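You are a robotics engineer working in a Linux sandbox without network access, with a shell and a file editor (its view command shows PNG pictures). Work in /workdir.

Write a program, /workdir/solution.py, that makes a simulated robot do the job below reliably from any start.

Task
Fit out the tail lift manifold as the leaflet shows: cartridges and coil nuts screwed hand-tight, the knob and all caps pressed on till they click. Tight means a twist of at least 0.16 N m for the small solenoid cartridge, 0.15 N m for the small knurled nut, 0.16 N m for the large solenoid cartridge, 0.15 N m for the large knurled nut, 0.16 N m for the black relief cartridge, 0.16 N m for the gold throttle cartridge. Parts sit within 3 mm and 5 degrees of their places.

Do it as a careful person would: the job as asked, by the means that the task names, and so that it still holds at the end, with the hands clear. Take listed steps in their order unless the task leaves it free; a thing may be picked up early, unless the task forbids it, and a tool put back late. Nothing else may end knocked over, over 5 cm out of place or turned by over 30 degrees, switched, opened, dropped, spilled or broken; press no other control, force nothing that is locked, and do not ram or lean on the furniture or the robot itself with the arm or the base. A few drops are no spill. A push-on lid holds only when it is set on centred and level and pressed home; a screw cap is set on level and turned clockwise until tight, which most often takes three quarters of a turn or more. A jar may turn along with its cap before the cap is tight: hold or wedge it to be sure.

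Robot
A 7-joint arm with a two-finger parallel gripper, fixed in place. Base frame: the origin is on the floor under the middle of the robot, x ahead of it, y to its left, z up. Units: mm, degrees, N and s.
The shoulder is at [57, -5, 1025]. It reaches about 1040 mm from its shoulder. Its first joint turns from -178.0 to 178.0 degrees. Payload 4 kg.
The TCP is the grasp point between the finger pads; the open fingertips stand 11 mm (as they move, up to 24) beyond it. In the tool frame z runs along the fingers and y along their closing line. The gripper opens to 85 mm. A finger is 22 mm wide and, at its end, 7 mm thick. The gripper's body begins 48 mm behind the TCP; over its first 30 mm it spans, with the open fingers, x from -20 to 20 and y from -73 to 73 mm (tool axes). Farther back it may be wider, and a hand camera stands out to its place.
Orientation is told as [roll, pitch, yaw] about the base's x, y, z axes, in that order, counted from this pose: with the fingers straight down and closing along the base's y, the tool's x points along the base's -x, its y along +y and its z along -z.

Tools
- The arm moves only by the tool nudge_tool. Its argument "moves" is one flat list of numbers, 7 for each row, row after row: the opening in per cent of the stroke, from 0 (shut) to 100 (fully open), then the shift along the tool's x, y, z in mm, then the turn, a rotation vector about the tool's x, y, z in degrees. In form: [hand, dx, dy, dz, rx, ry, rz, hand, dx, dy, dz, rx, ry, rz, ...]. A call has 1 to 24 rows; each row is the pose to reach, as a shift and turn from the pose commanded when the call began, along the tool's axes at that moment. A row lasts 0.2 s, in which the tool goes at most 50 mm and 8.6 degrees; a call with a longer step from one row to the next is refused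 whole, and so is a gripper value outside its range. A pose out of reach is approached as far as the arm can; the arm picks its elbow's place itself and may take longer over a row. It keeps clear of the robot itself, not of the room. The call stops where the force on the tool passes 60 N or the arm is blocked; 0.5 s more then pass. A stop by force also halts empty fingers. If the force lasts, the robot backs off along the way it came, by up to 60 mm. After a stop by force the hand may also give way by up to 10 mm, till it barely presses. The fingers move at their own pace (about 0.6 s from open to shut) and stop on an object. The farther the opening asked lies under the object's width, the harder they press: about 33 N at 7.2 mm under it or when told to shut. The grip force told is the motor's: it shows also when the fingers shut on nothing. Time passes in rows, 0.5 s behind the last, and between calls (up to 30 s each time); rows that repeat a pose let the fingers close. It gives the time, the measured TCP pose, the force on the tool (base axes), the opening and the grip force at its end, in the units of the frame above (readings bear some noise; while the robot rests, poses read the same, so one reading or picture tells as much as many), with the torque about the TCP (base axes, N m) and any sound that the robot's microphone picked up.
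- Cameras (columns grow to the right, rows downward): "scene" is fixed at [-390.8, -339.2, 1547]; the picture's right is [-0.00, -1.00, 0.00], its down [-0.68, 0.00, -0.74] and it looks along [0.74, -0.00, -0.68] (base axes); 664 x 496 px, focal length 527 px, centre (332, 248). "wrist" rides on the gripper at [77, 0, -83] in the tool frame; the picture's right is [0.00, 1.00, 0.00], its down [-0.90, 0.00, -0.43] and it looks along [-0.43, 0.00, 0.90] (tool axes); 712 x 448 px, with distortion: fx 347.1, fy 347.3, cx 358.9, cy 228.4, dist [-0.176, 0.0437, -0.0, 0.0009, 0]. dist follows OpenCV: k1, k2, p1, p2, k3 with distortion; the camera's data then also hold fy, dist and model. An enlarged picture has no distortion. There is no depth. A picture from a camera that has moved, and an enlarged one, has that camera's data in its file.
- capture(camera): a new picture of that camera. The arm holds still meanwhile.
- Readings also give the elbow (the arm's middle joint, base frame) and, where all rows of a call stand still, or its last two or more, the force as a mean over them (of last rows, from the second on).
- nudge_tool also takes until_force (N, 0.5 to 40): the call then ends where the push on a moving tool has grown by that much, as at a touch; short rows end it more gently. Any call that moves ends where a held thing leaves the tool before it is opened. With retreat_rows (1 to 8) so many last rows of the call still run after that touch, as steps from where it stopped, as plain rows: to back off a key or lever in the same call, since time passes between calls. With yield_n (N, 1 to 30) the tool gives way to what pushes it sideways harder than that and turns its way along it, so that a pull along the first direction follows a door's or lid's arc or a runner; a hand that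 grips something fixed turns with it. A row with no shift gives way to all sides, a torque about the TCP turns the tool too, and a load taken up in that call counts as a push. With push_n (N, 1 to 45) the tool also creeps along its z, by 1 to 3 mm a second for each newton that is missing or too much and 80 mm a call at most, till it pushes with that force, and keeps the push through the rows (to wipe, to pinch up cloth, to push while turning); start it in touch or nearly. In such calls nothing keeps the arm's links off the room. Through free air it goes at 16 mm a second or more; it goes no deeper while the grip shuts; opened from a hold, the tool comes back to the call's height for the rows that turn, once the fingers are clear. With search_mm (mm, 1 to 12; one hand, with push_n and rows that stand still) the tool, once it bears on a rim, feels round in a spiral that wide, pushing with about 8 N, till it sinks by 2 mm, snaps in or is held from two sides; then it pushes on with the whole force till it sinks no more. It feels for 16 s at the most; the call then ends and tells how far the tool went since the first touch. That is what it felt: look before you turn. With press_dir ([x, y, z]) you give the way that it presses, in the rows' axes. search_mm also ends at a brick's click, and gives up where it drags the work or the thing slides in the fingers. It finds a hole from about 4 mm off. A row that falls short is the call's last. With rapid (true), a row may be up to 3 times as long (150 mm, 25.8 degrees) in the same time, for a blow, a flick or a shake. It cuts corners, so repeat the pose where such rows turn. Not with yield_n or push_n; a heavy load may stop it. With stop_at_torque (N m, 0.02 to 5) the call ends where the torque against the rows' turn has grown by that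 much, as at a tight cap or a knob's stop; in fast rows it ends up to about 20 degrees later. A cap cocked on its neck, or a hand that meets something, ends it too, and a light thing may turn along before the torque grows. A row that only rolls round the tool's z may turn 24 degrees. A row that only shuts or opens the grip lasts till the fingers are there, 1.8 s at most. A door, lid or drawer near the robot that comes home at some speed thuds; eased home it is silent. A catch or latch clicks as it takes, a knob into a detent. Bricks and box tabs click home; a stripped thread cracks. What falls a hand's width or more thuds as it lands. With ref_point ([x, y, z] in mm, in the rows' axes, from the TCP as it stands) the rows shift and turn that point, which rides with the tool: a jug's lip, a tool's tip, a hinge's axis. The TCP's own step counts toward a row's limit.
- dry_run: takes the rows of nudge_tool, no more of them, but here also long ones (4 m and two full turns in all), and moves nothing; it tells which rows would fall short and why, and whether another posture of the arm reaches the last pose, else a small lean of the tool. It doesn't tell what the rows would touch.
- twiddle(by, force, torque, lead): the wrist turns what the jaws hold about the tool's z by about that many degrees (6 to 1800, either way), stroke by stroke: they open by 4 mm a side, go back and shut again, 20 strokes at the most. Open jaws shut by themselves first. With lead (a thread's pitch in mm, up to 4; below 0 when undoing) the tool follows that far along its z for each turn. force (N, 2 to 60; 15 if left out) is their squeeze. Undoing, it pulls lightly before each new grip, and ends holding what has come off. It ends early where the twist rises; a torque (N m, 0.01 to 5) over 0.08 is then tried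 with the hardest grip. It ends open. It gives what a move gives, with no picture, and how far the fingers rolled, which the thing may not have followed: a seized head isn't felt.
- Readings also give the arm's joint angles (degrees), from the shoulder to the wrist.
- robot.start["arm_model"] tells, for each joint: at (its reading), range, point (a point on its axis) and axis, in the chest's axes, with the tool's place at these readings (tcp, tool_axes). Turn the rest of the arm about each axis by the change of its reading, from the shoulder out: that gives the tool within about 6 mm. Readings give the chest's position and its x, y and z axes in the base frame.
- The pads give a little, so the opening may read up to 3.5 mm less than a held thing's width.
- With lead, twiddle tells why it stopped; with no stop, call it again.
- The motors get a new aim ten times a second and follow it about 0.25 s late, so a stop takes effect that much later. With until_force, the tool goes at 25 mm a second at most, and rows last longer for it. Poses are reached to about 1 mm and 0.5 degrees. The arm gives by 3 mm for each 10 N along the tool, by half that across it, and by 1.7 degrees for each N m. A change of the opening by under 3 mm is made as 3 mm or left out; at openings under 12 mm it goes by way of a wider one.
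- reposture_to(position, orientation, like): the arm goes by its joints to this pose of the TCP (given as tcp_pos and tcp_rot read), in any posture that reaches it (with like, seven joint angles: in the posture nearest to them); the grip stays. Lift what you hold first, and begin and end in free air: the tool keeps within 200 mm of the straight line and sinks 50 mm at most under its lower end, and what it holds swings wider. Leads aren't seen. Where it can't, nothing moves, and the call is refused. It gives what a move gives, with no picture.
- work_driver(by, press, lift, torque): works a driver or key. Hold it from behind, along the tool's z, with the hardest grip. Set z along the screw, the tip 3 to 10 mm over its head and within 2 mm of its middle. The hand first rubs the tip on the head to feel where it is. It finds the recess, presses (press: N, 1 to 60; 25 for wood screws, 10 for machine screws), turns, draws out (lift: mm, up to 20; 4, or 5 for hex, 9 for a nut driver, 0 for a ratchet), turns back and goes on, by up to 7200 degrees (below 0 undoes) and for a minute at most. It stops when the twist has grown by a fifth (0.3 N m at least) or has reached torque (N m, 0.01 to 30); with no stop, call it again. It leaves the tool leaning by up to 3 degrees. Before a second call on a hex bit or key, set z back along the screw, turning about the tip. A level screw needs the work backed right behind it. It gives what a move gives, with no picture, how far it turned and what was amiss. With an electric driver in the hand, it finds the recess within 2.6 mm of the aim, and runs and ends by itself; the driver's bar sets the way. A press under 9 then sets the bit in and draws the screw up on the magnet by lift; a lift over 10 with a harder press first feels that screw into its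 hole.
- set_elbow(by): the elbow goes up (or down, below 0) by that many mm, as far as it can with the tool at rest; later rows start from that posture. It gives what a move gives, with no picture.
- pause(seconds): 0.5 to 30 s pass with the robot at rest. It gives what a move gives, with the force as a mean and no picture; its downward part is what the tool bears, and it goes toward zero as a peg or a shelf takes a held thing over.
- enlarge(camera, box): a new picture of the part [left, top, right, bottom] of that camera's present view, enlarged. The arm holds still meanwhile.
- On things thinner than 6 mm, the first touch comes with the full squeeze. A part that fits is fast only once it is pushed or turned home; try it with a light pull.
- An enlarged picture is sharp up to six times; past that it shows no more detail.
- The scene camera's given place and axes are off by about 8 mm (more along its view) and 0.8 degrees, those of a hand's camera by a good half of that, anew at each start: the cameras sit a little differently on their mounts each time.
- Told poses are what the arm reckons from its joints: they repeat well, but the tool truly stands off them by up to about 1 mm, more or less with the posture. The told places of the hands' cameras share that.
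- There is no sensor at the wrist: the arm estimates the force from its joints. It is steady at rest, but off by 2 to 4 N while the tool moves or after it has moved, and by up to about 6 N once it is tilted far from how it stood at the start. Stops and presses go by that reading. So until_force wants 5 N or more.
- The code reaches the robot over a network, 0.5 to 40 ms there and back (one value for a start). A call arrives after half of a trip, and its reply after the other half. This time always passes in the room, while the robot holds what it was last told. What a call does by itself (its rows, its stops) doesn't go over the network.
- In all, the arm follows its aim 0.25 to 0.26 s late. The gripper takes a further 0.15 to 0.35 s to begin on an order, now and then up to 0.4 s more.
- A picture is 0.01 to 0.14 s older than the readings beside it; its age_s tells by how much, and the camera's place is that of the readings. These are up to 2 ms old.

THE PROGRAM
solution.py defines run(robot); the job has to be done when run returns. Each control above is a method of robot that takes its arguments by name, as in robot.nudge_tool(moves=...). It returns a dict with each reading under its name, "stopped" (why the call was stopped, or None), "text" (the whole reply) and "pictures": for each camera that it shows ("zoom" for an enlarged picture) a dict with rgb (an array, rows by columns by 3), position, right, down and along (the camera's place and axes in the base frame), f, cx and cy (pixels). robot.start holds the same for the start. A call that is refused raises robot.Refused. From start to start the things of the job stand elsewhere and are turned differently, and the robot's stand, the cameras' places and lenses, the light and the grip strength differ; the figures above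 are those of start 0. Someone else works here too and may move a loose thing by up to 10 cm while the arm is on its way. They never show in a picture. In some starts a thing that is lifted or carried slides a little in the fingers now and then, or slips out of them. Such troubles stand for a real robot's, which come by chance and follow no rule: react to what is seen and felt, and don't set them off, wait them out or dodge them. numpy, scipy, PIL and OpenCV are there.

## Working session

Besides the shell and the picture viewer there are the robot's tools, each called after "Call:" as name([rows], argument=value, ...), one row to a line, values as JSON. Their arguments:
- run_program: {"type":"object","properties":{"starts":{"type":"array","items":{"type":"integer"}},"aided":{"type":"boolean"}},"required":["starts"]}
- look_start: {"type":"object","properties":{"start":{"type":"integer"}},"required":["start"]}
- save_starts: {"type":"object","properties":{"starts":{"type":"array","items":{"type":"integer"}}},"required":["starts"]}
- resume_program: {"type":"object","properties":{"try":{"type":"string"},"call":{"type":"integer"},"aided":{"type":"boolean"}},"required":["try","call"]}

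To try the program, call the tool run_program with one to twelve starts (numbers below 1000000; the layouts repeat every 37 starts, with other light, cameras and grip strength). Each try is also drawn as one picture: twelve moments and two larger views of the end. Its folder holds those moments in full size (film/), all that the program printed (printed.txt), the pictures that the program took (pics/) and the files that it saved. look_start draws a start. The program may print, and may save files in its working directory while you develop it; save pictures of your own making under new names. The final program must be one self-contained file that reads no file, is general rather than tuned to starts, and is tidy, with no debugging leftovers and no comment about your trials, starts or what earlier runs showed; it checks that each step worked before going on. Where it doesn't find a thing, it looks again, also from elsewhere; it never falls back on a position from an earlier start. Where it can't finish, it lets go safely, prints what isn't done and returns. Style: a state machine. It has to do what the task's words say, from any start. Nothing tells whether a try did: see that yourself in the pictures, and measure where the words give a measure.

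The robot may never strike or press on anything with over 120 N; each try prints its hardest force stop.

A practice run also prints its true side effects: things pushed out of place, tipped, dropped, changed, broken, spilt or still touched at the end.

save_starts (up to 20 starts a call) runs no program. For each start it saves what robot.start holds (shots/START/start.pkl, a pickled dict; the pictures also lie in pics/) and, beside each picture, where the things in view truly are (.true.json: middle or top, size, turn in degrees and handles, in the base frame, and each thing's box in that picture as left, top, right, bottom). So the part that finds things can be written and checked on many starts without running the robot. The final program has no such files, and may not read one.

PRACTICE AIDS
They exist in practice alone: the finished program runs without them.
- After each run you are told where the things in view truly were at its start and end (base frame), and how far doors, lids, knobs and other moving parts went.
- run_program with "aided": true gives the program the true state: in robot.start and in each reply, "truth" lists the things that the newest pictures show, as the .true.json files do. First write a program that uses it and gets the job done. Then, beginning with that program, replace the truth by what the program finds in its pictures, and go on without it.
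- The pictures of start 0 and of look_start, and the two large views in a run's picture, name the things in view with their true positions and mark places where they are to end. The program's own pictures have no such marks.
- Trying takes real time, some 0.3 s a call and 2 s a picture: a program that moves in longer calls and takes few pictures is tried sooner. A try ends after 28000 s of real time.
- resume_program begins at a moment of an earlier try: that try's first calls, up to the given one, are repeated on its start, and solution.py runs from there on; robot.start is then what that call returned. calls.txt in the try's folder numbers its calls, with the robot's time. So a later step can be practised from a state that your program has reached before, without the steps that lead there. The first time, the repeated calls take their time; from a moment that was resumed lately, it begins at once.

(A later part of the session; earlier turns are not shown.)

```bash
cd /workdir && cat src/h_plan.py
```

```text
# ---------------------------------------------------------------- planning

ALLOWANCE = np.array([0, 0, 1, 2, 2, 2, 4, 4, 5, 5, 6, 10.])
FLOOR = 2.8
HOVER = 66.


@lru_cache(None)
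def hand_corners(width):
    boxes = hand(width).reshape(-1, 2, 3)
    picks = np.array(list(product((0, 1), repeat=3)))
    corners = boxes[:, picks, np.arange(3)]
    return np.concatenate([corners, corners * (1, -1, 1)], 1)


def hand_gap(tool, width, points):
    """How near the points come to the hand."""
    local = np.float32(tool[:3, :3].T) @ np.asarray(points, np.float32).T - np.float32(tool[:3, 3] @ tool[:3, :3])[:, None]
    local[1] = abs(local[1])
    x, y, z = local
    local = local[:, (z < 48) & (y < 98) & (x > -84) & (x < 126) & ((z < -24) | (abs(x) < 42) & (y < width / 2 + 56))]
    boxes = np.float32(hand(round(width)))
    outside = local - local.clip(boxes[:, :3, None], boxes[:, 3:, None])
    return (np.sqrt(np.einsum('bkn,bkn->bn', outside, outside).min(1, initial=900)) - ALLOWANCE).min()


def lowest(tools, width):
    """How high the hand stands over the bench."""
    heights = np.einsum('...k,bck->...bc', tools[..., 2, :3], hand_corners(round(width))).min(-1) - ALLOWANCE
    return heights.min(-1) + tools[..., 2, 3] - BENCH


def upward(tool):
    """The way up that keeps a thing between the open fingers."""
    return unit(UP - tool[2, 1] * tool[:3, 1])


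@dataclass(eq=False)
class Hold:
    """The tool's pose in the frame of a part, and the least and most that the part measures between the fingers."""
    tool: np.ndarray
    least: float
    width: float
    cost: float = 0.

    def fits(self, opening):
        return self.least - 4 < opening < self.width + 1.5


TIPS = Hold(pose((0, 0, tip(0)), downward(0)), 0, 0)


@lru_cache(None)
def holds(kind):
    """Ways to hold a kind of part, each of which may also be spun about its axis."""
    found = []
    leans = np.r_[np.arange(-60, 61, 7.5), np.arange(75, 300, 15)]
    for low, high, least, sided in kind.bands:
        width, line = least * (1.155 if sided else 1), np.outer(np.arange(low + .5, high), UP)
        heights = np.linspace(low + 4, high - 1.5, 5 if high - low < 20 else 7)
        for height, lean, depth, aside in product(heights, leans, (3.5, 7), (0, -5, 5)):
            tool = pose((0, 0, height), downward(0, lean)) @ pose((aside, 0, depth - tip(width)))
            x, _, z = carry(inverse(tool), line).T
            purchase = np.minimum(11 - abs(x), np.minimum(tip(width) - z, z - tip(width) + 37)).clip(0, 5).sum() / 5
            if purchase > 2 and (lean % 180 or depth < 5) and hand_gap(tool, width + 4, kind.core.cloud) > .5:
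                lever = abs(height - 45) / 4 + 4 * (not sided) if kind.family == 'cartridge' else 0
                found.append(Hold(tool, least, width, 60 / min(purchase, 18) + abs(aside) + lever))
    return found


@dataclass(eq=False)
class Move:
    """A pose for the hand, to be reached from above with that opening."""
    tool: np.ndarray
    opening: float
    cost: float
    hold: Hold = None

    def above(self, height):
        return shifted(self.tool, height * upward(self.tool))


def tilt_cost(tools):
    tilts = np.degrees(np.arccos(np.clip(-tools[..., 2, 2], -1, 1)))
    return np.where(tilts < 63, tilts ** 2 / 250 + np.minimum(tilts, 7) / 3, np.inf)


class Space:
    """The room that the robot's reach and the things on the bench leave for the hand."""

    def __init__(self, chain, things):
        column = [circle(80, z, 24, chain.points[0]) for z in np.arange(BENCH, chain.shoulder[2] + 60, 20)]
        self.chain, self.things = chain, things
        self.points = np.float32(np.concatenate(column + [thing.cloud for thing in things]))
        self.tree = cKDTree(self.points[sum(map(len, column)):] if things else [(0, 0, 0)])
        self.walls = [(inverse(thing.frame), solid) for thing in things if thing.kind is None
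                      for solid in thing.shape.solids if solid.sharp.all()]

    def gap(self, tool, width):
        gap = hand_gap(tool, width, self.points)
        corners = carry(tool, hand_corners(round(width)))
        for frame, solid in self.walls if 0 < gap < 8 else ():
            outside = (carry(frame, corners) @ solid.normals.T - solid.offsets).max(-1)
            gap = min(gap, (outside.min(1) - ALLOWANCE).min())
        return gap

    def forearm_gap(self, joints):
        points = self.chain.forward(joints)[1]
        return self.tree.query(np.linspace(points[:, 3], points[:, 5], 8), distance_upper_bound=120)[0].min() - 60

    def entry(self, tool, openings, rise, least):
        """The move down to a pose with the first opening that leaves room to spare, or else the least gap; or None."""
        best = None
        for opening in openings:
            gap = np.inf
            for lift in (0, *np.arange(10, rise, 18), rise):
                gap = min(gap, self.gap(shifted(tool, lift * upward(tool)), opening))
                if gap < least:
                    break
            else:
                cost = max(6.5 - gap, 0) ** 2 / 3 + (openings[0] - opening) / 2
                best = Move(tool, opening, cost) if best is None or cost < best.cost else best
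                if gap > 5:
                    break
        joints = best and self.chain.posture(tool)
        if joints is None or not self.chain.spans(best.above(rise)) or self.forearm_gap(joints) < 10:
            return None
        best.cost += abs(joints[6]) / 60 + max(30 - self.chain.room(joints), 0) / 3 + max(20 - abs(joints[5]), 0) / 5
        return best

    def cheapest(self, tools, costs, judge, width, floor=FLOOR):
        """The cheapest of the moves that judge makes of these poses, given by their numbers; or None."""
        usable = self.chain.spans(tools, 4) & (lowest(tools, width) > floor)
        stretch = self.chain.stretch(tools)
        costs = costs + tilt_cost(tools) + np.maximum(np.maximum(stretch - SPAN[1], SPAN[0] - stretch) + 30, 0) / 4
        best, since, usable = None, 0, usable & np.isfinite(costs)
        for index in np.flatnonzero(usable)[np.argsort(costs[usable])]:
            if best and (costs[index] > best.cost or since > 60):
                break
            move, since = judge(index), since + bool(best)
            if move and (best is None or move.cost + costs[index] < best.cost):
                best = move
                best.cost += costs[index]
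        return best

    def set_down(self, hold, frames, rise, least):
        """The best move that brings a part, so held, into one of these poses."""
        tools, openings = np.array(frames) @ hold.tool, (hold.width + 10, hold.width + 5)
        return self.cheapest(tools, np.zeros(len(tools)), lambda index: self.entry(tools[index], openings, rise, least),
                             hold.width, FLOOR + least - 1.5)

    def pick_up(self, thing, mount, goals, onward):
        """The best move to take a part by a hold for which onward gives a cost, not None; it carries that hold."""
        ways, spins = holds(thing.kind), np.array([spun(spin) for spin in range(0, 360, 15)])
        tools = (thing.frame @ spins @ np.array([way.tool for way in ways])[:, None]).reshape(-1, 4, 4)
        slopes = np.degrees(np.arcsin(abs(tools[:, 2, 1]).clip(0, 1)))
        later = tilt_cost(np.array(goals)[:, None] @ np.array([way.tool for way in ways])).min(0)
        costs = np.repeat([way.cost for way in ways] + later, len(spins)) + np.where(slopes < 38, .6 * slopes, np.inf)
        keep = np.flatnonzero(np.isfinite(costs))
        others, cloud = [other for other in self.things if other is not thing], thing.cloud
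        near = [other for other in others if np.linalg.norm(other.middle - thing.middle) < other.shape.radius + 120]

        def judge(index):
            tool, way = tools[keep[index]], ways[keep[index] // len(spins)]
            if lowest(tool, way.width + 12) < FLOOR - 1 or hand_gap(tool, way.width + 4, cloud) < .5:
                return None
            move = self.entry(tool, (way.width + 16, way.width + 11, way.width + 6), HOVER, 1.5)
            hold = Hold(inverse(thing.frame) @ tool, way.least, way.width, way.cost)
            further = move and onward(way, hold)
            if further is None:
                return None
            eye = (move.above(HOVER) @ mount)[:3, 3]
            hidden = np.any([other.shape.hides(other.frame, eye, cloud[::9]) for other in near] + [cloud[::9, 0] > np.inf], 0)
            plug = 6 * (1 - hold.tool[1, 0]) * (thing.kind.family == 'coil')
            move.cost, move.hold = move.cost + further - later[keep[index] // len(spins)] + 25 * hidden.mean() + plug, hold
            return move

        return self.cheapest(tools[keep], costs[keep], judge, min(way.width for way in ways))

    def arc(self, seat, hold, opening, longest):
        """The widest range of spins, up to the longest, through which the hand can turn a part in this seat."""
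        spins, rolls = np.arange(0, 360, 10), []
        for spin in spins:
            tool = seat @ spun(spin) @ hold.tool
            free = self.chain.spans(tool, 15) and self.gap(tool, opening) > 2
            joints = self.chain.posture(tool) if free else None
            rolls.append(np.nan if joints is None or self.chain.room(joints) < 22 else joints[6])
        rolls, found = np.tile(rolls, 2), []
        for first in range(len(spins)):
            count = np.argmin(np.r_[abs(np.diff(rolls[first:first + 1 + longest // 10])) < 40, False])
            found += [(count, -abs(rolls[first:first + count + 1]).max(), spins[first])] * bool(count)
        count, _, first = max(found, default=(0, 0, 0))
        return first, first + 10 * count

    def raised(self, tool, rise):
        """A pose so much higher, drawn in or out where the reach asks for it."""
        tool = shifted(tool, rise * UP)
        outward = unit((tool[:3, 3] - WRIST * tool[:3, 2] - self.chain.shoulder) * (1, 1, 0))
        for _ in range(30 * bool(rise)):
            if self.chain.spans(tool, 8):
                break
            tool = shifted(tool, outward * (8 if self.chain.stretch(tool) < np.mean(SPAN) else -8))
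        return tool

    def room(self, tool, width, load):
        """How near the hand and the points of its load come to anything, and how high over the bench they are."""
        if load is None:
            return self.gap(tool, width), lowest(tool, width)
        points = carry(tool, load)
        return (min(self.gap(tool, width), self.tree.query(points, distance_upper_bound=40)[0].min()),
                min(lowest(tool, width), points[:, 2].min() - BENCH))

    def route(self, start, joints, goal, width, load):
        """A free path to the goal for the hand and its load, over whatever is in the way; or None."""
        needs = np.minimum(np.minimum(self.room(start, width, load), self.room(goal, width, load)) - 2, (18, 60))
        rises = (0, 40, 90, 160, 260)
        firsts = [self.chain.solve(self.raised(start, rise), [joints]) for rise in rises]
        lasts = [self.chain.posture(self.raised(goal, rise), joints) for rise in rises]
        for up, down in sorted(product(range(len(rises)), repeat=2), key=lambda pair: rises[pair[0]] + rises[pair[1]]):
            if not firsts[up][1][0] or lasts[down] is None:
                continue
            postures = sweep(firsts[up][0][0], lasts[down])
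            path = [*between(start, self.raised(start, rises[up]), np.linspace(0, 1, 1 + rises[up] // 20)),
                    *self.chain.forward(postures)[0][1:-1],
                    *between(goal, self.raised(goal, rises[down]), np.linspace(0, 1, 1 + rises[down] // 20))[::-1]]
            middle = range(rises[up] // 20, len(path) - rises[down] // 20)
            wide = np.minimum(needs[0] + 4 * np.minimum(np.arange(len(path)), np.arange(len(path))[::-1]), 18)
            if self.forearm_gap(postures) > 10 and all(
                    (np.array(self.room(path[index], width, load)) >= (wide[index] if index in middle else needs[0], needs[1])).all()
                    for index in np.random.default_rng(0).permutation(len(path))):
                return path
        return None

    def lane(self, start, goal, girth, top, step=10.):
        """A line between two points, seen from above, that keeps a thing over bare bench and away from its edges."""
        spots = np.array(list(product(*(np.arange(min(ends) - 200, max(ends) + 200, step) for ends in zip(start[:2], goal[:2])))))
        room = cKDTree(self.points[:, :2]).query(spots)[0] - girth
        reach = np.linalg.norm(spots - self.chain.shoulder[:2], axis=1)
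        cost = (1 + 8 * np.clip(1 - room / 25, 0, 1) + np.maximum(beyond(top, spots) + 80, 0) / 10
                + np.maximum(abs(reach - 500) - 170, 0) / 5)
        grid = cKDTree(spots)
        pairs = grid.query_pairs(2.3 * step, output_type='ndarray')
        weights = cost[pairs].sum(1) * np.linalg.norm(spots[pairs[:, 0]] - spots[pairs[:, 1]], axis=1)
        first, last = grid.query([start[:2], goal[:2]])[1]
        _, onward = dijkstra(coo_matrix((weights, pairs.T), (len(spots),) * 2), False, last, return_predecessors=True)
        line = [first]
        while line[-1] != last:
            line.append(onward[line[-1]])
        return np.r_[[start[:2]], gaussian_filter1d(spots[line], 1, axis=0, mode='nearest')[1:-1], [goal[:2]]]

    def low_route(self, start, joints, goal, width, load, top):
        """A path on which a load would not fall far: along its lane, and no higher than it has to be; or None."""
        last = self.chain.posture(goal, joints)
        if last is None:
            return None
        middle = load.mean(0)
        line = self.lane(carry(start, middle), carry(goal, middle), np.ptp(carry(goal, load)[:, :2], axis=0).max() / 2, top)
        along = np.r_[0, np.cumsum(np.linalg.norm(np.diff(line, axis=0), axis=1) + 1e-3)]
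        postures = sweep(joints, last, int(along[-1] / 12))
        stations = np.linspace(0, along[-1], len(postures))
        tools = self.chain.forward(postures)[0]
        tools[0], tools[-1] = start, goal
        tools[:, :2, 3] = np.transpose([np.interp(stations, along, values) for values in line.T]) - tools[:, :2, :3] @ middle
        for tool in tools:
            tool[2, 3] += 22 - self.room(tool, width, load)[1]
            while self.room(tool, width, load)[0] < 13 and tool[2, 3] < BENCH + 330:
                tool[2, 3] += 10
        tools[[0, -1], 2, 3] = np.maximum(tools[[0, -1], 2, 3], (start[2, 3], goal[2, 3]))
        tools[:, 2, 3] = (tools[:, 2, 3] - 1.8 * np.maximum(abs(stations - stations[:, None]) - 13, 0)).max(1)
        postures, reached = self.chain.solve(tools, postures)
        if (reached.all() and self.chain.spans(tools, 4).all() and self.chain.room(postures).min() > 3
                and abs(np.diff(postures, axis=0)).max() < 15 and self.forearm_gap(postures) > 10
                and min(self.room(tool, width, load)[0] for tool in tools) > 10):
            return [start, *tools, goal]
        return None

    def way_out(self, thing, top, skip):
        """How the shut fingertips can bring a thing into the open, by pushing it from behind or else from on top.

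        Gives their move down, their shift from there and whether they are on top; or None."""
        kind, cloud = thing.kind, thing.cloud
        crown = carry(thing.frame, (0, 0, (kind.head[0] + kind.head[1]) / 2))
        crown[2] = cloud[np.linalg.norm((cloud - crown)[:, :2], axis=1) < 13, 2].max()

        def merit(shift):
            room = [np.minimum(self.tree.query(cloud[::3] + share * shift)[0], 45) for share in (.1, .3, .6, 1)]
            reach = np.linalg.norm((crown + shift - self.chain.shoulder)[:2])
            return (np.mean(room) + np.minimum(room, 6).mean() * 10 + room[-1].min() - max(abs(reach - 520) - 130, 0) / 2
                    - max(beyond(top, crown + shift) + 70, 0))

        shifts = sorted(circle(45), key=merit)[::-1][skip:skip + 7]
        for on_top, shift in product((False, True), shifts):
            x, y, _ = ((cloud - crown) @ rot('z', heading(shift))).T
            behind = np.r_[crown[:2], thing.bottom] + unit(shift) * (x[abs(y) < 15].min() - 19)
            spots = [(crown if on_top else behind + (FLOOR + 1 + abs(lean) / 5) * UP, lean) for lean in (0, 12, -12, 25, -25)]
            frames = [pose(spot, rot('z', heading(shift) + yaw) @ rot('y', lean))
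                      for spot, lean in spots for yaw in range(0, 360, 30 if on_top else 90)]
            shift = shift * (1 if on_top else 1.2)
            clear = [frame for frame in frames if (on_top or hand_gap(frame @ TIPS.tool, 0, cloud) > 2)
                     and self.chain.spans(shifted(frame, shift) @ TIPS.tool, 5)
                     and all(self.gap(shifted(frame, share * shift) @ TIPS.tool, 0) > 2 for share in (.3, .6, 1))]
            move = clear and self.set_down(TIPS, clear, HOVER, 1.5)
            if move:
                return move, shift, on_top
        return None
```

```bash
cd /workdir && sed -n 1,340p src/i_job.py
```

```text
# ---------------------------------------------------------------- the job

PATIENCE = 8


class Job:
    """The state machine: each state does a piece of the work, checks it and names the next state."""

    def __init__(self, robot):
        self.robot, self.arm = robot, Arm(robot)
        self.mount = inverse(self.arm.tcp) @ View(robot.start['pictures']['wrist']).told
        self.fix, self.gains = np.eye(4), np.ones(3)
        self.manifold = self.bench = None
        self.todo, self.skipped, self.faults = list(STEPS), [], 0
        self.part = self.hold = self.move = self.goal = self.here = self.lost = None
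        self.held = self.aside = self.proof = False
        self.spare, self.looks = [], 0

    def run(self):
        state = self.locate
        while state:
            try:
                state = state()
            except (Fault, self.robot.Refused) as fault:
                print(f'{self.step if self.bench else "setting up"}: {fault}')
                state = self.recover

    @property
    def step(self):
        return self.todo[0]

    @property
    def lying_about(self):
        """The kinds of all the parts that are not on the manifold or in the hand."""
        kinds = [step.kind for step in STEPS if step not in self.bench.fitted]
        if self.held:
            kinds.remove(self.part.kind)
        return kinds

    # ------------------------------------------------------------ seeing and moving

    def space(self, without=None):
        return Space(self.arm.chain, self.bench.besides(without) if self.bench else [])

    def view(self, picture=None):
        blocker = Thing(fingers(round(self.arm.width)), self.arm.tcp)
        return View(picture or self.arm.picture(), self.fix, self.gains, [blocker])

    def close_up(self, view, thing, margin=8.):
        """An enlarged picture of a thing that the view shows."""
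        pixels = view.project(thing.cloud)
        half = (np.ptp(pixels, axis=0) / 2 + margin * view.scale(thing.middle)) / view.size
        half = view.size * np.clip(half.max(), 1 / 12, 1 / 2)
        centre = np.clip((pixels.min(0) + pixels.max(0)) / 2, half, view.size - half)
        return self.view(self.arm.picture(frame=[int(value) for value in (*(centre - half), *(centre + half))]))

    def go(self, goal):
        """Bring the hand, and what it holds, through free air to a pose."""
        space, arm = self.space(), self.arm
        load = carry(inverse(self.hold.tool), self.part.shape.cloud[::3]) if self.held else None
        width, speed = max(arm.width, arm.opening), 100 if self.held else 235
        path = (self.held and space.low_route(arm.tcp, arm.joints, goal, width, load, self.bench.top)
                or space.route(arm.tcp, arm.joints, goal, width, load))
        if path and arm.follow(paced(path, speed, 8.2) + [goal]):
            return
        self.check_load()
        if path and 'force' in arm.stopped:
            raise Fault('the hand met something on its way')
        high = [space.raised(tool, max(BENCH + 400 - tool[2, 3], 0)) for tool in (arm.tcp, goal)]
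        arm.line(high[0])
        joints = arm.chain.posture(high[1])
        path = joints is not None and arm.reposture(high[1], joints) and space.route(arm.tcp, arm.joints, goal, width, load)
        if not (path and arm.follow(paced(path, speed, 8.2) + [goal])):
            self.check_load()
            raise Fault('the arm finds no way there')

    def check_load(self):
        if self.held and self.arm.width < self.hold.least - 5:
            self.held, self.part.frame = False, self.arm.tcp @ inverse(self.hold.tool)
            raise self.lose('has slipped out of the fingers')

    def lose(self, how):
        """The fault of a part whose place is no longer known."""
        self.lost, self.bench.loose = self.part, [thing for thing in self.bench.loose if thing is not self.part]
        return Fault(f'the {self.part.kind.name} {how}')

    def look_at(self, point, ways, distance, across=None):
        """A picture of a point from the first of these directions that the arm can take, or None."""
        space = self.space()
        for way in ways:
            flat = unit(np.cross(UP, point - self.arm.chain.shoulder)) if across is None else across
            for turn in (0, 45, -45, 90, -90, 180) if across is None else (0,):
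                right = unit(np.cross(np.cross(way, rot('z', turn) @ -flat), way))
                camera = pose(point + distance * way, np.c_[right, np.cross(-way, right), -way])
                tool = camera @ inverse(self.mount)
                if lowest(tool, FULL) > 50 and self.arm.chain.spans(tool, 10) and space.gap(tool, self.arm.opening) > 15 and (
                        self.arm.chain.posture(tool) is not None):
                    self.go(tool)
                    self.arm.rest()
                    return self.view()
        return None

    def overlook(self, point, across=None, distance=400.):
        """A picture of the bench round a point, from as straight above as the arm can."""
        inward = unit((self.arm.chain.shoulder - point) * (1, 1, 0))
        return self.look_at(point, [unit(UP + inward * slope) for slope in np.arange(0, 1.3, .12)], distance, across)

    def overview(self, rows):
        spots = [(x, y, -HEIGHT) for index, y in enumerate(rows) for x in (-420, -220, 0, 200, 380)[::(-1) ** index]]
        views = [self.overlook(carry(self.manifold, spot), -self.manifold[:3, 0]) for spot in spots]
        return [view for view in views if view]

    def sighted(self, view):
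        """The manifold's pose as this picture has it."""
        others = [thing for thing in self.bench.besides(self.bench.block) if thing is not self.bench.plate]
        if self.held:
            others.append(Thing(self.part.shape, self.arm.tcp @ inverse(self.hold.tool)))
        pivot = self.step.seat(self.manifold, 0)
        block, share = fit(self.bench.block, [view], (1, 1, 1, .05, .05, .1), (2.5, 1.5, 1), others, pivot)
        if share < .3:
            raise Fault('the manifold is not to be seen where it stood')
        return block.frame

    # ------------------------------------------------------------ setting up

    def locate(self):
        """Find the manifold and bring the arm into a plain posture over it."""
        arm, pictures = self.arm, [self.robot.start['pictures'][name] for name in ('scene', 'wrist')]
        arm.grip(FULL)
        for azimuth in (0, -50, 50, -100, 100, None):
            guess = next((frame for frame in (find_manifold(View(p)) for p in pictures) if frame is not None), None)
            if guess is not None:
                axes = downward(heading(guess[:3, 1]) + 180, 21)
                station = pose(carry(guess, (0, 40, 350)) - axes @ self.mount[:3, 3], axes)
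                if self.swing_to(station):
                    self.manifold = find_manifold(View(arm.picture()))
                    if self.manifold is not None:
                        return self.survey
            if azimuth is not None:
                self.swing_to(pose(arm.chain.shoulder + rot('z', azimuth) @ (450, 0, 60), downward(azimuth + 180, 21)))
                pictures = [arm.picture('scene'), arm.picture()]
        print('The manifold is not to be found.')
        return self.finish

    def swing_to(self, tool):
        joints = self.arm.chain.posture(tool)
        arrived = joints is not None and self.arm.reposture(tool, joints)
        self.arm.rest()
        return arrived

    def survey(self):
        """Look over the bench, measure the camera's mount on the manifold and find the parts."""
        self.bench, self.fix, self.gains = None, np.eye(4), np.ones(3)
        views = self.overview((30,))
        self.gains = balance(views)
        views = [view.corrected(self.fix, self.gains) for view in views]
        self.bench = self.furnish(views)
        near, yaw = [], heading(self.manifold[:3, 1]) + 180
        for x, z, rolls in ((90, 70, (-90, 0, 90)), (0, 135, (130, 0, -130)), (-90, 70, (-90, 0, 90))):
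            for roll in rolls:
                tool = pose(carry(self.manifold, (x, -10, z)), downward(yaw + roll))
                if self.arm.chain.spans(tool) and self.arm.chain.posture(tool) is not None:
                    self.go(tool)
                    self.arm.rest()
                    near.append(self.view())
        nipples = [Thing(shape, self.manifold) for shape in NIPPLES]
        self.fix, self.manifold, agreement = calibrate(near, self.manifold, nipples, BENCH + HEIGHT)
        if agreement < .5:
            self.bench = None
            raise Fault('the pictures of the manifold do not agree')
        views, near = ([view.corrected(self.fix, self.gains) for view in group] for group in (views, near))
        self.bench = self.furnish(views)
        self.bench.update(views, self.lying_about)
        if len(self.bench.loose) < len(STEPS):
            self.bench.update(near, self.lying_about)
        return self.choose

    def furnish(self, views):
        leaflet = find_leaflet(views, self.manifold)
        if leaflet is None:
            leaflet = find_leaflet(self.overview((160,)), self.manifold)
        if leaflet is None:
            self.bench = None
            raise Fault('the leaflet, which the arm has to keep clear of, is not to be found')
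        return Bench(self.manifold, leaflet, bench_top(views, self.manifold))

    # ------------------------------------------------------------ fetching a part

    def choose(self):
        if not self.todo:
            return self.finish
        if self.step in self.bench.fitted:
            return self.inspect
        parts = [thing for thing in self.bench.loose if thing.kind is self.step.kind]
        if self.lost or not parts:
            return self.seek
        space, self.aside = self.space(), False
        for self.part in sorted(parts, key=lambda thing: np.linalg.norm(thing.middle - self.arm.tcp[:3, 3])):
            if self.plan(space):
                return self.approach
        return self.make_room

    def seek(self):
        """Look for a missing part: where it was lost, then over all the bench, then round the manifold."""
        lost, self.lost = self.lost, None
        kind = lost.kind if lost else self.step.kind

        def found(views=()):
            views = [view for view in views if view]
            if views:
                self.bench.update(views, self.lying_about, any_way=True)
            return sum(thing.kind is kind for thing in self.bench.loose) >= self.lying_about.count(kind)

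        if found():
            return self.choose
        self.arm.grip(FULL)
        if lost:
            spots = np.r_[lost.middle[:2], BENCH] + circle(70, 0, 2) @ self.manifold[:3, :3].T
            if found([self.overlook(spot, distance=330) for spot in spots]):
                return self.choose
        sides = [(x, y, -HEIGHT) for x, y in ((-180, 0), (-90, -90), (90, -90), (180, 0), (90, 90), (-90, 90))]
        if found(self.overview((30,))) or found(self.overview((-120, 200))) or found(
                [self.overlook(carry(self.manifold, spot), distance=260) for spot in sides]):
            return self.choose
        self.faults += 2
        raise Fault(f'the {kind.name} is not to be found')

    def seats(self, manifold, height):
        spins = (0,) if self.step.kind.family == 'coil' else range(0, 360, 15)
        return [self.step.seat(manifold, height) @ spun(spin) for spin in spins]

    def destination(self, space, hold, least):
        """The move that sets the part, so held, on its place or else aside on the bench."""
        step = self.step
        if self.aside:
            return space.set_down(hold, self.spare, HOVER, least)
        return space.set_down(hold, self.seats(self.manifold, step.rests), step.meets + 12 - step.rests, least)

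    def plan(self, space):
        """Choose how to take the part so that it can also be set down; False where there is no way."""
        after, known = self.space(without=self.part), {}

        def onward(way, hold):
            key = hold if self.part.kind.family == 'coil' or self.aside else way
            if key not in known:
                known[key] = self.destination(after, hold, 1.5)
            return known[key] and known[key].cost

        self.move = space.pick_up(self.part, self.mount, self.spare if self.aside else self.seats(self.manifold, 0), onward)
        return bool(self.move)

    def make_room(self):
        """The part cannot go straight to its place: set it aside first, or else push it into the open."""
        space, self.aside = self.space(), True
        self.faults += .5
        for tilt in self.part.kind.stable if self.faults < PATIENCE else ():
            self.spare = self.spare_poses(tilt)
            if self.faults % 3 < 2 and self.plan(space):
                return self.approach
        if self.faults > PATIENCE:
            raise Fault('the part lies where the hand cannot take it')
        return self.shove

    def shove(self):
        """Push the part along the bench with the shut fingertips."""
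        arm, part = self.arm, self.part
        found = self.space(without=part).way_out(part, self.bench.top, int(self.faults) % 4 * 2)
        if not found:
            raise self.lose('lies where the hand cannot get at it')
        move, shift, on_top = found
        arm.opening = FULL
        self.go(move.above(HOVER))
        arm.rest()
        before = part.middle
        self.bench.update([self.view()], self.lying_about)
        if part not in self.bench.loose or np.linalg.norm(part.middle - before) > 4:
            return self.choose
        arm.grip(0)
        if arm.line(move.above(8), 25, until_force=8) and arm.line(move.above(-6 * on_top), 7, until_force=6) != on_top:
            if on_top and part.kind.family == 'cartridge':
                arm.stroke(shift, 10)
            else:
                arm.line(shifted(arm.aim, shift), 20, until_force=12)
            part.frame = shifted(part.frame, .9 * (arm.tcp - move.tool)[:3, 3] * (1, 1, 0))
        arm.line(shifted(arm.aim, HOVER * UP), 60)
        arm.grip(FULL)
        self.bench.update([self.view()], self.lying_about, any_way=True)
        return self.choose

    def spare_poses(self, tilt):
        """Poses for the part on a free spot of the bench within easy reach."""
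        spots = carry(self.manifold, list(product(range(-500, 501, 20), range(-300, 301, 20), (10 - HEIGHT,))))
        outward = spots - self.arm.chain.shoulder
        room = np.minimum(self.space(without=self.part).tree.query(spots)[0], -1.3 * beyond(self.bench.top, spots))
        best = (np.minimum(room, 110) - np.maximum(abs(np.hypot(*outward[:, :2].T) - 540) - 70, 0) / 2
                - np.linalg.norm(spots - self.part.middle, axis=1) / 40 - 200 * (self.bench.level_at(spots) > BENCH)).argmax()
        turns = range(0, 360, 15) if tilt == 0 else heading(outward[best]) + np.arange(90, 271, 30)
        frames = [self.part.kind.resting(*spots[best, :2], BENCH, tilt, turn).frame for turn in turns]
        if tilt == 90 and self.part.kind.family != 'coil':
            frames = [frame @ spun(spin) for frame in frames for spin in range(0, 360, 30)]
        return frames

    def approach(self):
        """Hover over the part and see whether it is still where, and what, it was taken for."""
        part, arm, move = self.part, self.arm, self.move
        if part.kind.family == 'cap' and not part.sure:
            return self.examine
        arm.opening = min(move.opening + 30, FULL)
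        self.go(move.above(HOVER))
        arm.rest()
        view, before = self.view(), part.frame
        self.bench.update([view], self.lying_about)
        if part not in self.bench.loose:
            raise self.lose('is no longer there')
        others = self.bench.besides(part)
        charts = [Chart(picture, self.bench.top, others) for picture in (view, self.close_up(view, part, 14))]
        closer, share = settle(resolve(part, charts, others)[0], [charts[1].view], others, (1, .7))
        if share < .3:
            raise self.lose('is not what lies there')
        part.frame = closer.frame
        tool, change = part.frame @ move.hold.tool, untwist(inverse(before) @ part.frame)
        lift = max(FLOOR - lowest(tool, move.hold.width), 0)
        move.tool = shifted(tool, lift * UP)
        if (abs(change[:3]).max() < 15 and abs(change[3:]).max() < 8 and lift < 1.5 and (part.sure or part.kind.family != 'cap')
                and self.space().entry(move.tool, (move.opening,), HOVER, .3)):
            return self.take
        self.looks += 1
        if self.looks > 4:
            raise Fault(f'the pose of the {part.kind.name} stays unclear')
        return self.approach if self.plan(self.space()) else self.choose

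    def examine(self):
        """See which end of a cap is the open one."""
        part = self.part
        others, axis = self.bench.besides(part), part.frame[:3, 2]
        if 45 < tilt_of(part.frame) < 135:
            ways = [unit(UP + slope * side * rot('z', turn) @ axis)
                    for slope in (.8, .55) for turn in (0, 25, -25) for side in (1, -1)]
```

```bash
cd /workdir && sed -n 340,670p src/i_job.py; cat dev/trace.py; cat dev/lib.py
```

```text
                    for slope in (.8, .55) for turn in (0, 25, -25) for side in (1, -1)]
        else:
            ways = [unit(UP + point) for radius in (.01, .3, .6) for point in circle(radius, 0, 6)]
        rims = carry(part.frame, np.r_[circle(part.kind.girth, 0), circle(part.kind.girth, part.kind.length)])
        ways.sort(key=lambda way: np.any([t.shape.hides(t.frame, part.middle + 200 * way, rims) for t in others], 0).sum() // 4)
        view = self.look_at(part.middle, ways, 200)
        if view:
            self.bench.update([view], self.lying_about)
        if not view or part not in self.bench.loose:
            raise self.lose('is not to be seen')
        view = self.close_up(view, part)
        part.frame = settle(part, [view], others, (2, 1))[0].frame
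        if (hollow(view, part, others) > .5) != (carry(inverse(part.frame), view.eye)[2] < 0):
            part.frame = flipped(part).frame
        part.sure = True
        return self.choose

    def take(self):
        """Go down round the part, shut the fingers on it and lift it."""
        part, arm, move = self.part, self.arm, self.move
        arm.grip(move.opening)
        if not (arm.follow(paced([arm.aim, move.above(HOVER - 1), move.above(36)], 100, 8))
                and arm.line(move.above(3), 25, until_force=8)):
            raise self.lose('has something in its way')
        view, others, shift = self.view(), self.bench.besides(part), np.zeros(3)
        if view.shows(part.cloud, others).mean() > .6:
            seen, share = settle(part, [view], others, (2, 1))
            if share < .25:
                raise self.lose('is not between the fingers')
            shift = ((seen.middle - part.middle) * (1, 1, 0)).clip(-2, 2)
        arm.line(shifted(move.tool, shift), 10, hold=1, until_force=7)
        arm.grip(0)
        self.hold = Hold(inverse(shifted(part.frame, shift)) @ arm.tcp, move.hold.least, move.hold.width)
        if not (self.hold.fits(arm.width) and arm.line(shifted(arm.aim, 8 * upward(move.tool)), 25, until_force=20)):
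            arm.grip(move.opening)
            raise self.lose('does not come up with the fingers')
        self.bench.loose.remove(part)
        self.held = True
        arm.line(move.above(25), 60)
        self.check_load()
        return self.carry_over

    def measure_hold(self, view):
        """See how the part now sits in the fingers; False where it is not to be made out."""
        tcp, kind = self.arm.tcp, self.part.kind
        guess = Thing(kind.shape, tcp @ inverse(self.hold.tool), kind)
        close, pivot = self.close_up(view, guess, 12), tcp @ pose((0, 0, tip(self.hold.width) - 6))
        best = (guess, 0)
        for reach, spread in ((1.5, 1), (4, 3), (9, 6)):
            seen, _ = fit(guess, [close], (spread, .7, spread, .3, 1.5 * spread, .3), (reach, reach / 2, 1), (), pivot)
            if kind.family == 'coil':
                seen = plugged(seen, [close], (), 9)
            elif kind.family == 'cartridge':
                seen, _ = fit(seen, [close], (.1, .1, .1, 0, 0, 5), (2, 1), (), seen.frame)
            best = max(best, fit(seen, [close], (.7, .5, .7, .3, 1, .3), (.6, .4), (), pivot), key=lambda result: result[1])
            if best[1] > .7:
                break
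        if best[1] > .35:
            self.hold = Hold(inverse(best[0].frame) @ tcp, self.hold.least, self.hold.width)
        return best[1] > .35

    def carry_over(self):
        """Carry the part over its place and line it up there by eye."""
        arm, space = self.arm, self.space()
        self.move = self.destination(space, self.hold, -.5)
        if not self.move:
            raise Fault('the part cannot be set down as it is held')
        self.go(shifted(self.move.tool, (HOVER / 2 if self.aside else self.step.meets + 14 - self.step.rests) * UP))
        arm.rest()
        self.check_load()
        view, self.goal = self.view(), self.move.tool @ inverse(self.hold.tool)
        measured = self.measure_hold(view)
        if self.aside:
            return self.put_aside
        if not measured:
            raise Fault('the part is not to be made out in the fingers')
        if space.gap(self.goal @ self.hold.tool, self.hold.width) < -.5:
            raise Fault('the part has slid too far in the fingers')
        self.here = self.sighted(view)
        self.goal = self.here @ inverse(self.manifold) @ self.goal
        return self.set_on

    def put_aside(self):
        """Lower the part till it touches the bench, and let it go."""
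        arm, tool = self.arm, self.goal @ self.hold.tool
        if arm.line(shifted(tool, 6 * UP), 20, until_force=7):
            arm.line(shifted(tool, -14 * UP), 7, until_force=6)
        self.check_load()
        self.part.frame = self.goal
        self.let_go(self.move.opening, HOVER)
        self.bench.loose.append(self.part)
        return self.choose

    def let_go(self, opening, rise):
        arm = self.arm
        arm.grip(opening)
        self.held = False
        start, way = arm.aim, upward(arm.aim)
        arm.follow(paced([start, shifted(start, 15 * way)], 50, 8)
                   + paced([shifted(start, 15 * way), shifted(start, max(rise, 20) * way)], 150, 8))

    # ------------------------------------------------------------ fitting it

    def height(self):
        """How high over the block the lower end of the part between the fingers is."""
        return (inverse(self.here) @ self.arm.tcp @ inverse(self.hold.tool))[2, 3]

    def set_on(self):
        """Lower the part on to its place; where it lands on a rim, feel for the way in."""
        arm, step = self.arm, self.step
        is_cap = step.kind.family == 'cap'
        down = step.rests + (7 if is_cap else 2)

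        def tool_at(height):
            return shifted(self.goal @ self.hold.tool, (height - step.rests) * UP)

        arm.clicked = False
        arm.line(tool_at(step.meets + 4), 40, hold=1)
        arm.line(tool_at(step.rests - 2.5), 10, until_force=7)
        for _ in range(2):
            self.check_load()
            if self.height() > down:
                arm.feel(3, 10)
        self.check_load()
        if self.height() > (down if is_cap or step.twist else step.meets - 12):
            arm.line(shifted(arm.aim, (step.meets + 14 - self.height()) * UP), 40)
            self.check_load()
            self.faults += 1
            if self.faults % 3:
                return self.carry_over
            raise Fault('the part does not go on')
        if is_cap and not arm.clicked:
            arm.line(tool_at(step.rests - 6), 6, until_force=16)
        height = max(self.height(), step.home)
        self.proof = arm.clicked if is_cap else not step.twist and height < down
        self.bench.fitted[step] = Thing(step.kind.shape, shifted(
            self.manifold @ inverse(self.here) @ self.goal, (height - step.rests) * UP), step.kind)
        self.let_go(self.move.opening, step.kind.length + height - arm.tcp[2, 3] + self.here[2, 3] + 45)
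        return self.screw if step.twist else self.press if is_cap and not self.proof else self.inspect

    def press(self):
        """Press the part with the shut fingertips till it clicks."""
        arm, step, part = self.arm, self.step, self.bench.fitted[self.step]
        move = self.space(without=part).set_down(TIPS, self.seats(self.manifold, step.home + step.kind.length), 40, 0)
        if not move:
            raise Fault('the hand cannot get at the part to press it')
        proud = part.frame[2, 3] - self.manifold[2, 3] - step.home
        self.go(shifted(move.tool, (proud + 30) * UP))
        arm.grip(0)
        arm.clicked = False
        if arm.line(shifted(move.tool, (proud + 4) * UP), 25, until_force=8):
            arm.line(shifted(move.tool, -14 * UP), 6, until_force=min(34 + 3 * self.faults, 40))
        self.proof |= arm.clicked
        arm.line(shifted(arm.aim, 45 * UP), 100)
        return self.inspect

    def straddle(self, part, band, leans, shortest, longest):
        """Bring the open fingers down round a band of a part on its place.

        Gives the opening and the angle through which the hand is free to turn clockwise from there."""
        arm, step, space = self.arm, self.step, self.space(without=part)
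        low, high, least, sided = band
        width, seat = least * (1.155 if sided else 1), step.seat(self.manifold, step.home)
        opening, reach = width + 9, min(high - low - 3, 24)
        for lean in leans:
            tool = pose((0, 0, high - reach + abs(lean) / 6.3), downward(0, lean)) @ pose((0, 0, -tip(width)))
            self.hold = Hold(tool, least, width)
            first, last = space.arc(seat, self.hold, opening, longest)
            if last - first >= shortest and hand_gap(tool, width + 4, part.shape.cloud) > .5:
                break
        else:
            raise Fault('the hand has no room to turn the part')

        def tool_at(manifold, rise):
            return step.seat(manifold, part.frame[2, 3] - self.manifold[2, 3] + rise) @ spun(last) @ self.hold.tool

        arm.opening = opening + 20
        self.go(tool_at(self.manifold, step.kind.length - high + reach + 12))
        arm.rest()
        self.here = self.sighted(self.view())
        arm.grip(opening)
        if not (arm.line(tool_at(self.here, reach + 4), 40)
                and arm.line(tool_at(self.here, 0), 15, hold=1, until_force=8)):
            raise Fault('the fingers met something on the way down')
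        return opening, last - first

    def leave(self, part, opening):
        """Note how far down the part has come, and take the fingers off it."""
        step = self.step
        part.frame = step.seat(self.manifold, max(self.height(), step.home))
        self.let_go(opening, step.kind.length - self.hold.tool[2, 3] + 40)

    def wind_back(self, start):
        """Turn the open hand anticlockwise round the part to a pose that it started from."""
        angle = (20 - heading((self.arm.tcp[:3, :3] @ start[:3, :3].T)[:, 0])) % 360 - 20
        if angle > 1:
            self.arm.wind(self.step.seat(self.here, 0), angle, 24, 0)
        self.arm.line(start, 20)

    def screw(self):
        """Run the part down its thread, by its stem where it has a long one."""
        arm, step, part = self.arm, self.step, self.bench.fitted[self.step]
        opening, _ = self.straddle(part, step.kind.bands[-1] if step.kind.length > 100 else step.kind.head, (0,), 120, 240)
        start, left, turned, down = arm.aim, self.height() - step.home, 0., False
        while not down and turned < 360 * (left + 2) / LEAD:
            turned += max(arm.twiddle(720, .2), 90)
            down = bool(arm.stopped)
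            self.wind_back(shifted(start, -min(LEAD * turned / 360, left) * UP))
        self.leave(part, opening)
        return self.tighten if down else self.inspect

    def tighten(self):
        """Turn the part by its head, in slow strokes, till two in a row are stopped by the twist."""
        arm, step, part = self.arm, self.step, self.bench.fitted[self.step]
        opening, stroke = self.straddle(part, step.kind.head, (0, 25, -25, 32, -32), 40, 80)
        seat, start, stops = step.seat(self.here, 0), arm.aim, 0
        while stops < 2 and self.height() > step.home - 2:
            arm.grip(0)
            if not self.hold.fits(arm.width):
                break
            arm.wind(seat, -stroke, 2.5, -LEAD * stroke / 360, stop_at_torque=step.twist)
            stops = stops + 1 if 'torque' in arm.stopped else 0
            angle = -heading((arm.tcp[:3, :3] @ start[:3, :3].T)[:, 0])
            arm.grip(opening)
            if stops < 2:
                start = shifted(start, -LEAD * angle / 360 * UP)
                self.wind_back(start)
        self.proof = stops == 2
        self.leave(part, opening)
        return self.inspect

    def gauge(self, part, view):
        """How far a picture shows the part off its home, as a shift and a turn; None where it does not show it."""
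        step, others = self.step, self.bench.besides(part)
        home = step.seat(self.sighted(view), step.home)
        proud = part.frame[2, 3] - self.manifold[2, 3] - step.home
        guesses = [Thing(part.shape, home @ pose((0, 0, lift)) @ spun(spin), part.kind)
                   for lift in {0, 3, 6, 10, round(proud)}
                   for spin in ((0, 20, 40) if part.kind.family == 'cartridge' else (0,))]
        close = self.close_up(view, Thing(part.shape, shifted(home, proud / 2 * UP)), 10 + abs(proud) / 2)
        seen, share = max((fit(guess, [close], (.4, .4, 1.5, 1, 1, 5), (2, 1, .6), others, guess.frame) for guess in guesses),
                          key=lambda result: result[1] - (result[0].frame[2, 3] - home[2, 3]) / 200)
        if part.kind.family == 'coil':
            seen, share = fit(plugged(seen, [close], others, 30), [close], (.4, .4, .4, 0, 0, 0), (1, .6), others)
        if share < .55:
            return None
        offset = inverse(home) @ seen.frame
        part.frame = step.seat(self.manifold, step.home) @ offset
        return np.r_[offset[:3, 3], tilt_of(offset), heading(offset[:3, 0]) * (part.kind.family == 'coil')]

    def inspect(self):
        """See that the part sits home, from the side where there is doubt; if it does not, work on it again."""
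        step, part = self.step, self.bench.fitted[self.step]
        family = part.kind.family

        def seated(offset):
            return offset is not None and (abs(offset) < (2, 2, 2, 4, 3.5)).all()

        self.arm.grip(FULL if self.space().gap(self.arm.tcp, FULL) > 5 else self.arm.opening)
        offset = self.gauge(part, self.view())
        if not (seated(offset) and self.proof):
            ways = [self.manifold[:3, :3] @ unit(rot('z', turn) @ (0, -slope, 1))
                    for slope in (1, .6, .3) for turn in (0, 30, -30, 60, -60)]
            view = self.look_at(part.middle, ways[::-1] if family == 'coil' else ways, 190)
            offset = self.gauge(part, view) if view else offset
        if (seated(offset) and family in ('spacer', 'coil')
                or self.proof and (offset is None or seated(offset) or self.faults > PATIENCE / 2)):
            self.todo.pop(0)
            self.faults = self.looks = 0
            return self.choose
        self.faults += 1
        if self.faults > PATIENCE:
            raise Fault('the part does not go home')
        if offset is not None and step.twist and (self.proof or offset[2] < step.rests - step.home - 1.5):
            return self.screw if offset[2] > 1 else self.tighten
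        if offset is not None and family == 'cap' and (self.proof or offset[3] < 6 and self.faults < 3):
            return self.press
        self.part = self.bench.fitted.pop(step)
        if offset is None:
            raise self.lose('is not on its place')
        part.sure = True
        self.bench.loose.append(part)
        return self.choose

    # ------------------------------------------------------------ trouble, and the end

    def recover(self):
        """Get clear after a fault and try again; give up a place after too many."""
        self.faults, self.looks = self.faults + 1, 0
        if self.held:
            return self.unload
        if self.faults > PATIENCE:
            if not self.bench:
                return self.finish
            self.skipped += [step for step in self.todo if step.place == self.step.place]
            self.todo, self.faults = [step for step in self.todo if step not in self.skipped], 0
        self.rise(max(70 - lowest(self.arm.tcp, self.arm.width), 30))
        return self.choose if self.bench else self.locate

    def rise(self, height):
        self.arm.line(self.space().raised(self.arm.aim, height), 80)

    def unload(self):
        """Find a spot on the bench for a part that cannot go to its place as it is held."""
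        space, self.aside = self.space(), True
        for lift, tilt in product((0, 5, 12), self.part.kind.stable) if self.faults <= PATIENCE + 2 else ():
            self.spare = [shifted(frame, lift * UP) for frame in self.spare_poses(tilt)]
            if self.destination(space, self.hold, -.5):
                return self.carry_over
        self.arm.line(shifted(self.arm.aim, (BENCH - self.arm.aim[2, 3]) * UP), 12, until_force=6)
        self.part.frame = self.arm.tcp @ inverse(self.hold.tool)
        self.let_go(self.hold.width + 10, HOVER)
        raise self.lose('had to be put down where it was')

    def finish(self):
        """Take the hand clear and tell what is left undone."""
        self.rise(100)
        for step in self.skipped + self.todo:
            print(f'Not done: {step}')


def run(robot):
    Job(robot).run()


import pickle, sys, time, traceback, os
np.set_printoptions(precision=2, suppress=True, linewidth=220)
LOG, JOB, T0 = [], [], time.time()
def _pic(self, camera='wrist', frame=None):
    reply = self.robot.capture(camera=camera) if frame is None else self.robot.enlarge(camera=camera, box=frame)
    P = next(iter(reply['pictures'].values())); J = JOB[0]
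    LOG.append(dict(tag=J.statename, step=STEPS.index(J.step) if J.todo else -1, pic={k: v for k, v in P.items() if k != 'rgb'}, png=cv2.imencode('.png', np.ascontiguousarray(P['rgb']))[1], zoom=frame,
                    tcp=self.tcp, width=self.width, joints=self.joints, truth=reply.get('truth'), t=self.reply['time_s'], fix=J.fix, gains=J.gains, M=J.manifold,
                    part=J.part and (J.part.kind.name, J.part.frame), hold=J.hold and J.hold.tool, held=J.held,
                    loose=J.bench and [(t.kind.name, t.frame) for t in J.bench.loose], fitted=J.bench and [(STEPS.index(s), t.frame) for s, t in J.bench.fitted.items()], leaflet=J.bench and J.bench.furniture[-1].frame, top=J.bench and J.bench.top))
    print(f'    pic {len(LOG) - 1}')
    return P
Arm.picture = _pic
_call = Arm.call; NC = [0]
def _c(self, control, aim, **a):
    _call(self, control, aim, **a); r = self.reply; J = JOB[0]; NC[0] += 1
    p = untwist(inverse(J.manifold) @ self.tcp)[:3] if J.manifold is not None else self.tcp[:3, 3]
    ex = {k: v for k, v in a.items() if k not in ('moves', 'position', 'orientation', 'like', 'seconds', 'press_dir')}
    heard = [l for l in r['text'].split('\n') if l.startswith('heard')]
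    print(f"    c{NC[0] + len(LOG)} {r['time_s']:.0f}s {control[:5]} n{len(a.get('moves', [])) // 7} {ex or ''} p{p} w{r['width']} F{np.array(r['contact_force'])} T{r['wrist_torque'][2]} j{self.joints.round().astype(int)} {(r['stopped'] or '').replace('stopped in row', 'STOP').replace('the force on the tool changed by as much as was asked', 'touch').split('; the comm')[0][:90]} {heard or ''}" + (' ' + ' | '.join(l for l in r['text'].split('\n') if l.startswith(('fingers rolled', 'stopped:', 'went', 'since'))) if 'search_mm' in a or control == 'twiddle' else ''))
Arm.call = _c
_fit = fit
def fit(thing, views, spreads, reaches, others=(), pivot=None):
    out = _fit(thing, views, spreads, reaches, others, pivot); name = sys._getframe(1).f_code.co_name; up = sys._getframe(2).f_code.co_name
    if name in ('measure_hold', 'sighted') or name == 'settle' and up in ('approach', 'take', 'examine'):
        pv = pose(thing.middle) if pivot is None else pivot
        print(f'    fit {name}/{up} {untwist(inverse(pv) @ out[0].frame @ inverse(thing.frame) @ pv)} share {out[1]:.2f}')
    return out
_low = Space.low_route
def _l(self, *a):
    t = time.process_time(); p = _low(self, *a); print('    lane', p and (len(p), round(max(f[2, 3] for f in p) - BENCH)), f'{time.process_time() - t:.1f}s'); return p
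Space.low_route = _l
_hollow = hollow
def hollow(*a):
    h = _hollow(*a); print('    hollow', h); return h
def _wrap(name):
    f = getattr(Job, name)
    def g(self):
        self.statename = name; print(f"{name.upper()} {self.step if self.todo else ''} t={self.arm.reply['time_s']:.0f} real={time.time() - T0:.0f} cpu={time.process_time():.0f}")
        r = f(self)
        if name in ('choose', 'make_room') and r == self.approach:
            m = self.move; h = m.hold.tool; print(f'  plan {self.part.kind.name} at {untwist(inverse(self.manifold) @ pose(self.part.middle))[:3]} tilt {tilt_of(self.part.frame):.0f} tooltilt {180 - tilt_of(m.tool):.0f} phi {180 - tilt_of(h):.0f} tip {carry(h, (0, 0, tip(m.hold.width)))} w {m.hold.width:.0f} open {m.opening:.0f} cost {m.cost:.1f} aside {self.aside}')
        if name == 'survey': print('  fix', untwist(self.fix), 'M', untwist(self.manifold), 'found', len(self.bench.loose), [(t.kind.name, round(float(t.share), 2)) for t in self.bench.loose if t.share < .6])
        return r
    g.__name__ = name; setattr(Job, name, g)
for _n in 'locate survey choose seek make_room approach examine take carry_over put_aside set_on press screw tighten inspect recover unload finish review shove nudge_down straighten'.split():
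    if hasattr(Job, _n): _wrap(_n)
_gauge = Job.gauge
def _g(self, part, view):
    o = _gauge(self, part, view); print('  gauge', o, 'proof', self.proof); return o
Job.gauge = _g
_finish = Job.finish
def _f(self):
    _finish(self)
    if self.bench is None: return
    self.statename = 'verdict'; self.arm.grip(FULL); seen = {}
    for y in (-.5, .2):
        self.look_at(carry(self.manifold, (0, 0, 30)), [self.manifold[:3, :3] @ unit(np.array((x, y, 1))) for x in (0, -.3, .3)], 300, -self.manifold[:3, 0])
        for box in ([0, 0, 400, 448], [312, 0, 712, 448]):
            self.arm.picture(frame=box)
            for t in LOG[-1]['truth'] or []: seen[t['name'], tuple(t.get('centre', t.get('top', ())))] = t
    bad = []
    for step in STEPS:
        want = carry(step.seat(self.manifold, step.home), step.kind.shape.middle)
        c = [(np.array(t['centre']) - want, t) for (n, _), t in seen.items() if n == step.kind.name and 'centre' in t]
        if not c: bad.append(f'{step.place}:{step.kind.name}:unseen'); continue
        d, t = min(c, key=lambda e: np.linalg.norm(e[0])); yaw = wrap(t['yaw'] - heading(self.manifold[:3, 0])) * (step.kind.family == 'coil')
        print('  verdict', step, d @ self.manifold[:3, :3], t['tilt'], round(yaw, 1), t['yaw'])
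        if np.linalg.norm(d) > 2.5 or t['tilt'] > 3 or abs(yaw) > 3: bad.append(f'{step.place}:{step.kind.name}:{d.round(1)} {t["tilt"]} {yaw:.0f}')
    VERDICT.extend(bad)
VERDICT = []
_f.__name__ = 'finish'; Job.finish = _f
ONLY = None
def run(robot):
    out = sys.stdout; sys.stdout = open('out.txt', 'w', buffering=1)
    J = Job(robot); JOB.append(J); J.statename = ''
    if ONLY is not None: J.todo = [STEPS[i] for i in ONLY]
    try: J.run()
    except Exception: traceback.print_exc(file=sys.stdout); print('CRASH', file=out)
    finally: pickle.dump(LOG, open('log.pkl', 'wb')); print('left', len(J.skipped + J.todo), [str(s) for s in J.skipped + J.todo][:1], 'bad', len(VERDICT), VERDICT[:3], 'faults', sum(l.startswith('RECOVER') for l in open('out.txt')), f"t={J.arm.reply['time_s']:.0f} real={time.time() - T0:.0f}", file=out)
import glob,pickle,sys,time,json,os
for _f in sorted(glob.glob('/workdir/src/[a-z]_*.py')): exec(compile(open(_f).read(),_f,'exec'))
sys.path.insert(0,'/workdir/dev'); from mont import mont
np.set_printoptions(precision=2,suppress=True,linewidth=200)
def load(d):
    L=pickle.load(open(d+'/log.pkl','rb'))
    for l in L:
        if 'pic' in l and 'rgb' not in l['pic']: l['pic']['rgb']=cv2.imdecode(l['png'],1)
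    return L
def bgr(v,gain=1.): return np.clip(v.rgb[...,::-1]*gain,0,255).astype(np.uint8).copy()
def dots(im,px,col=(0,0,255),r=1.,k=1):
    for p in px: cv2.circle(im,tuple(int(x) for x in np.round(((p+.5)*k-.5)*16)),int(16*r),col,-1,16,4)
def draw(im,v,t,col=(0,0,255),k=1):
    p,_=t.shape.outline(carry(inverse(t.frame),v.eye),3/v.scale(t.middle)/k); dots(im,v.project(carry(t.frame,p)),col,.8,k)
def vw(l,fix=np.eye(4),gains=np.ones(3)): return View(l['pic'],fix,gains,[Thing(fingers(round(l['width'])),l['tcp'])])
DATA=[d for d in sorted(glob.glob('/workdir/runs/01[13]_start*')) if not d.endswith(('start5','start21'))]
def touchz(d): return [float(x.split()[1]) for x in open(d+'/out.txt') if x.startswith('touch')][0]
BYNAME={s.kind.name:s.kind for s in STEPS}
def true_thing(t):
    k=BYNAME[t['name']]; R=rot('z',t['yaw'])@rot('x',t['tilt']); c=np.array(t['centre'],float)
    if k is TAMPER and t['tilt']>30: R=rot('z',t['yaw'])@rot('y',t['tilt'])
    elif t['tilt']>30: R=rot('z',t['yaw']-90)@rot('y',t['tilt'])
    return Thing(k.shape,pose(c-R@k.shape.middle,R),k)
def truths(L):
    out=[]
    for l in L:
        for t in l['truth'] or []:
            if t['name'] in BYNAME and not any(o['name']==t['name'] and o['centre']==t['centre'] for o in out): out.append(t)
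    return out
def bench_of(l):
    b=Bench(l['M'],l['leaflet'],l['top']); b.loose=[Thing(BYNAME[n].shape,f,BYNAME[n],1.,True) for n,f in l['loose']]
    b.fitted={STEPS[i]:Thing(STEPS[i].kind.shape,f,STEPS[i].kind) for i,f in l['fitted']}; return b
def part_of(l,b): return min((t for t in b.loose if t.kind.name==l['part'][0]),key=lambda t:np.linalg.norm(t.frame[:3,3]-l['part'][1][:3,3]))
def V(l): return vw(l,l['fix'],l['gains'])
class Rb: pass
def job_of(run,i,L=None):
    L=L or load('/workdir/runs/'+run); l=L[i]; r=Rb(); r.start=pickle.load(open('/workdir/shots/%d/start.pkl'%(int(run.split('start')[1])%37),'rb')); J=Job(r)
    J.manifold,J.fix,J.gains,J.bench=l['M'],l['fix'],l['gains'],bench_of(l); J.todo=STEPS[l['step']:]
    J.arm.reply=dict(r.start,tcp_pos=l['tcp'][:3,3],tcp_rot=Rotation.from_matrix(l['tcp'][:3,:3]@downward(0)).as_euler('xyz',degrees=True),width=l['width']); J.arm.reply['joint angles']=l['joints']; J.arm.aim=l['tcp']
    if l['part']:
        k=BYNAME[l['part'][0]]; J.part=Thing(k.shape,l['part'][1],k) if l['held'] or not any(t.kind is k for t in J.bench.loose) else part_of(l,J.bench)
    if l['held']: J.held=True; J.hold=Hold(l['hold'],l['width'],l['width'])
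    return J
```

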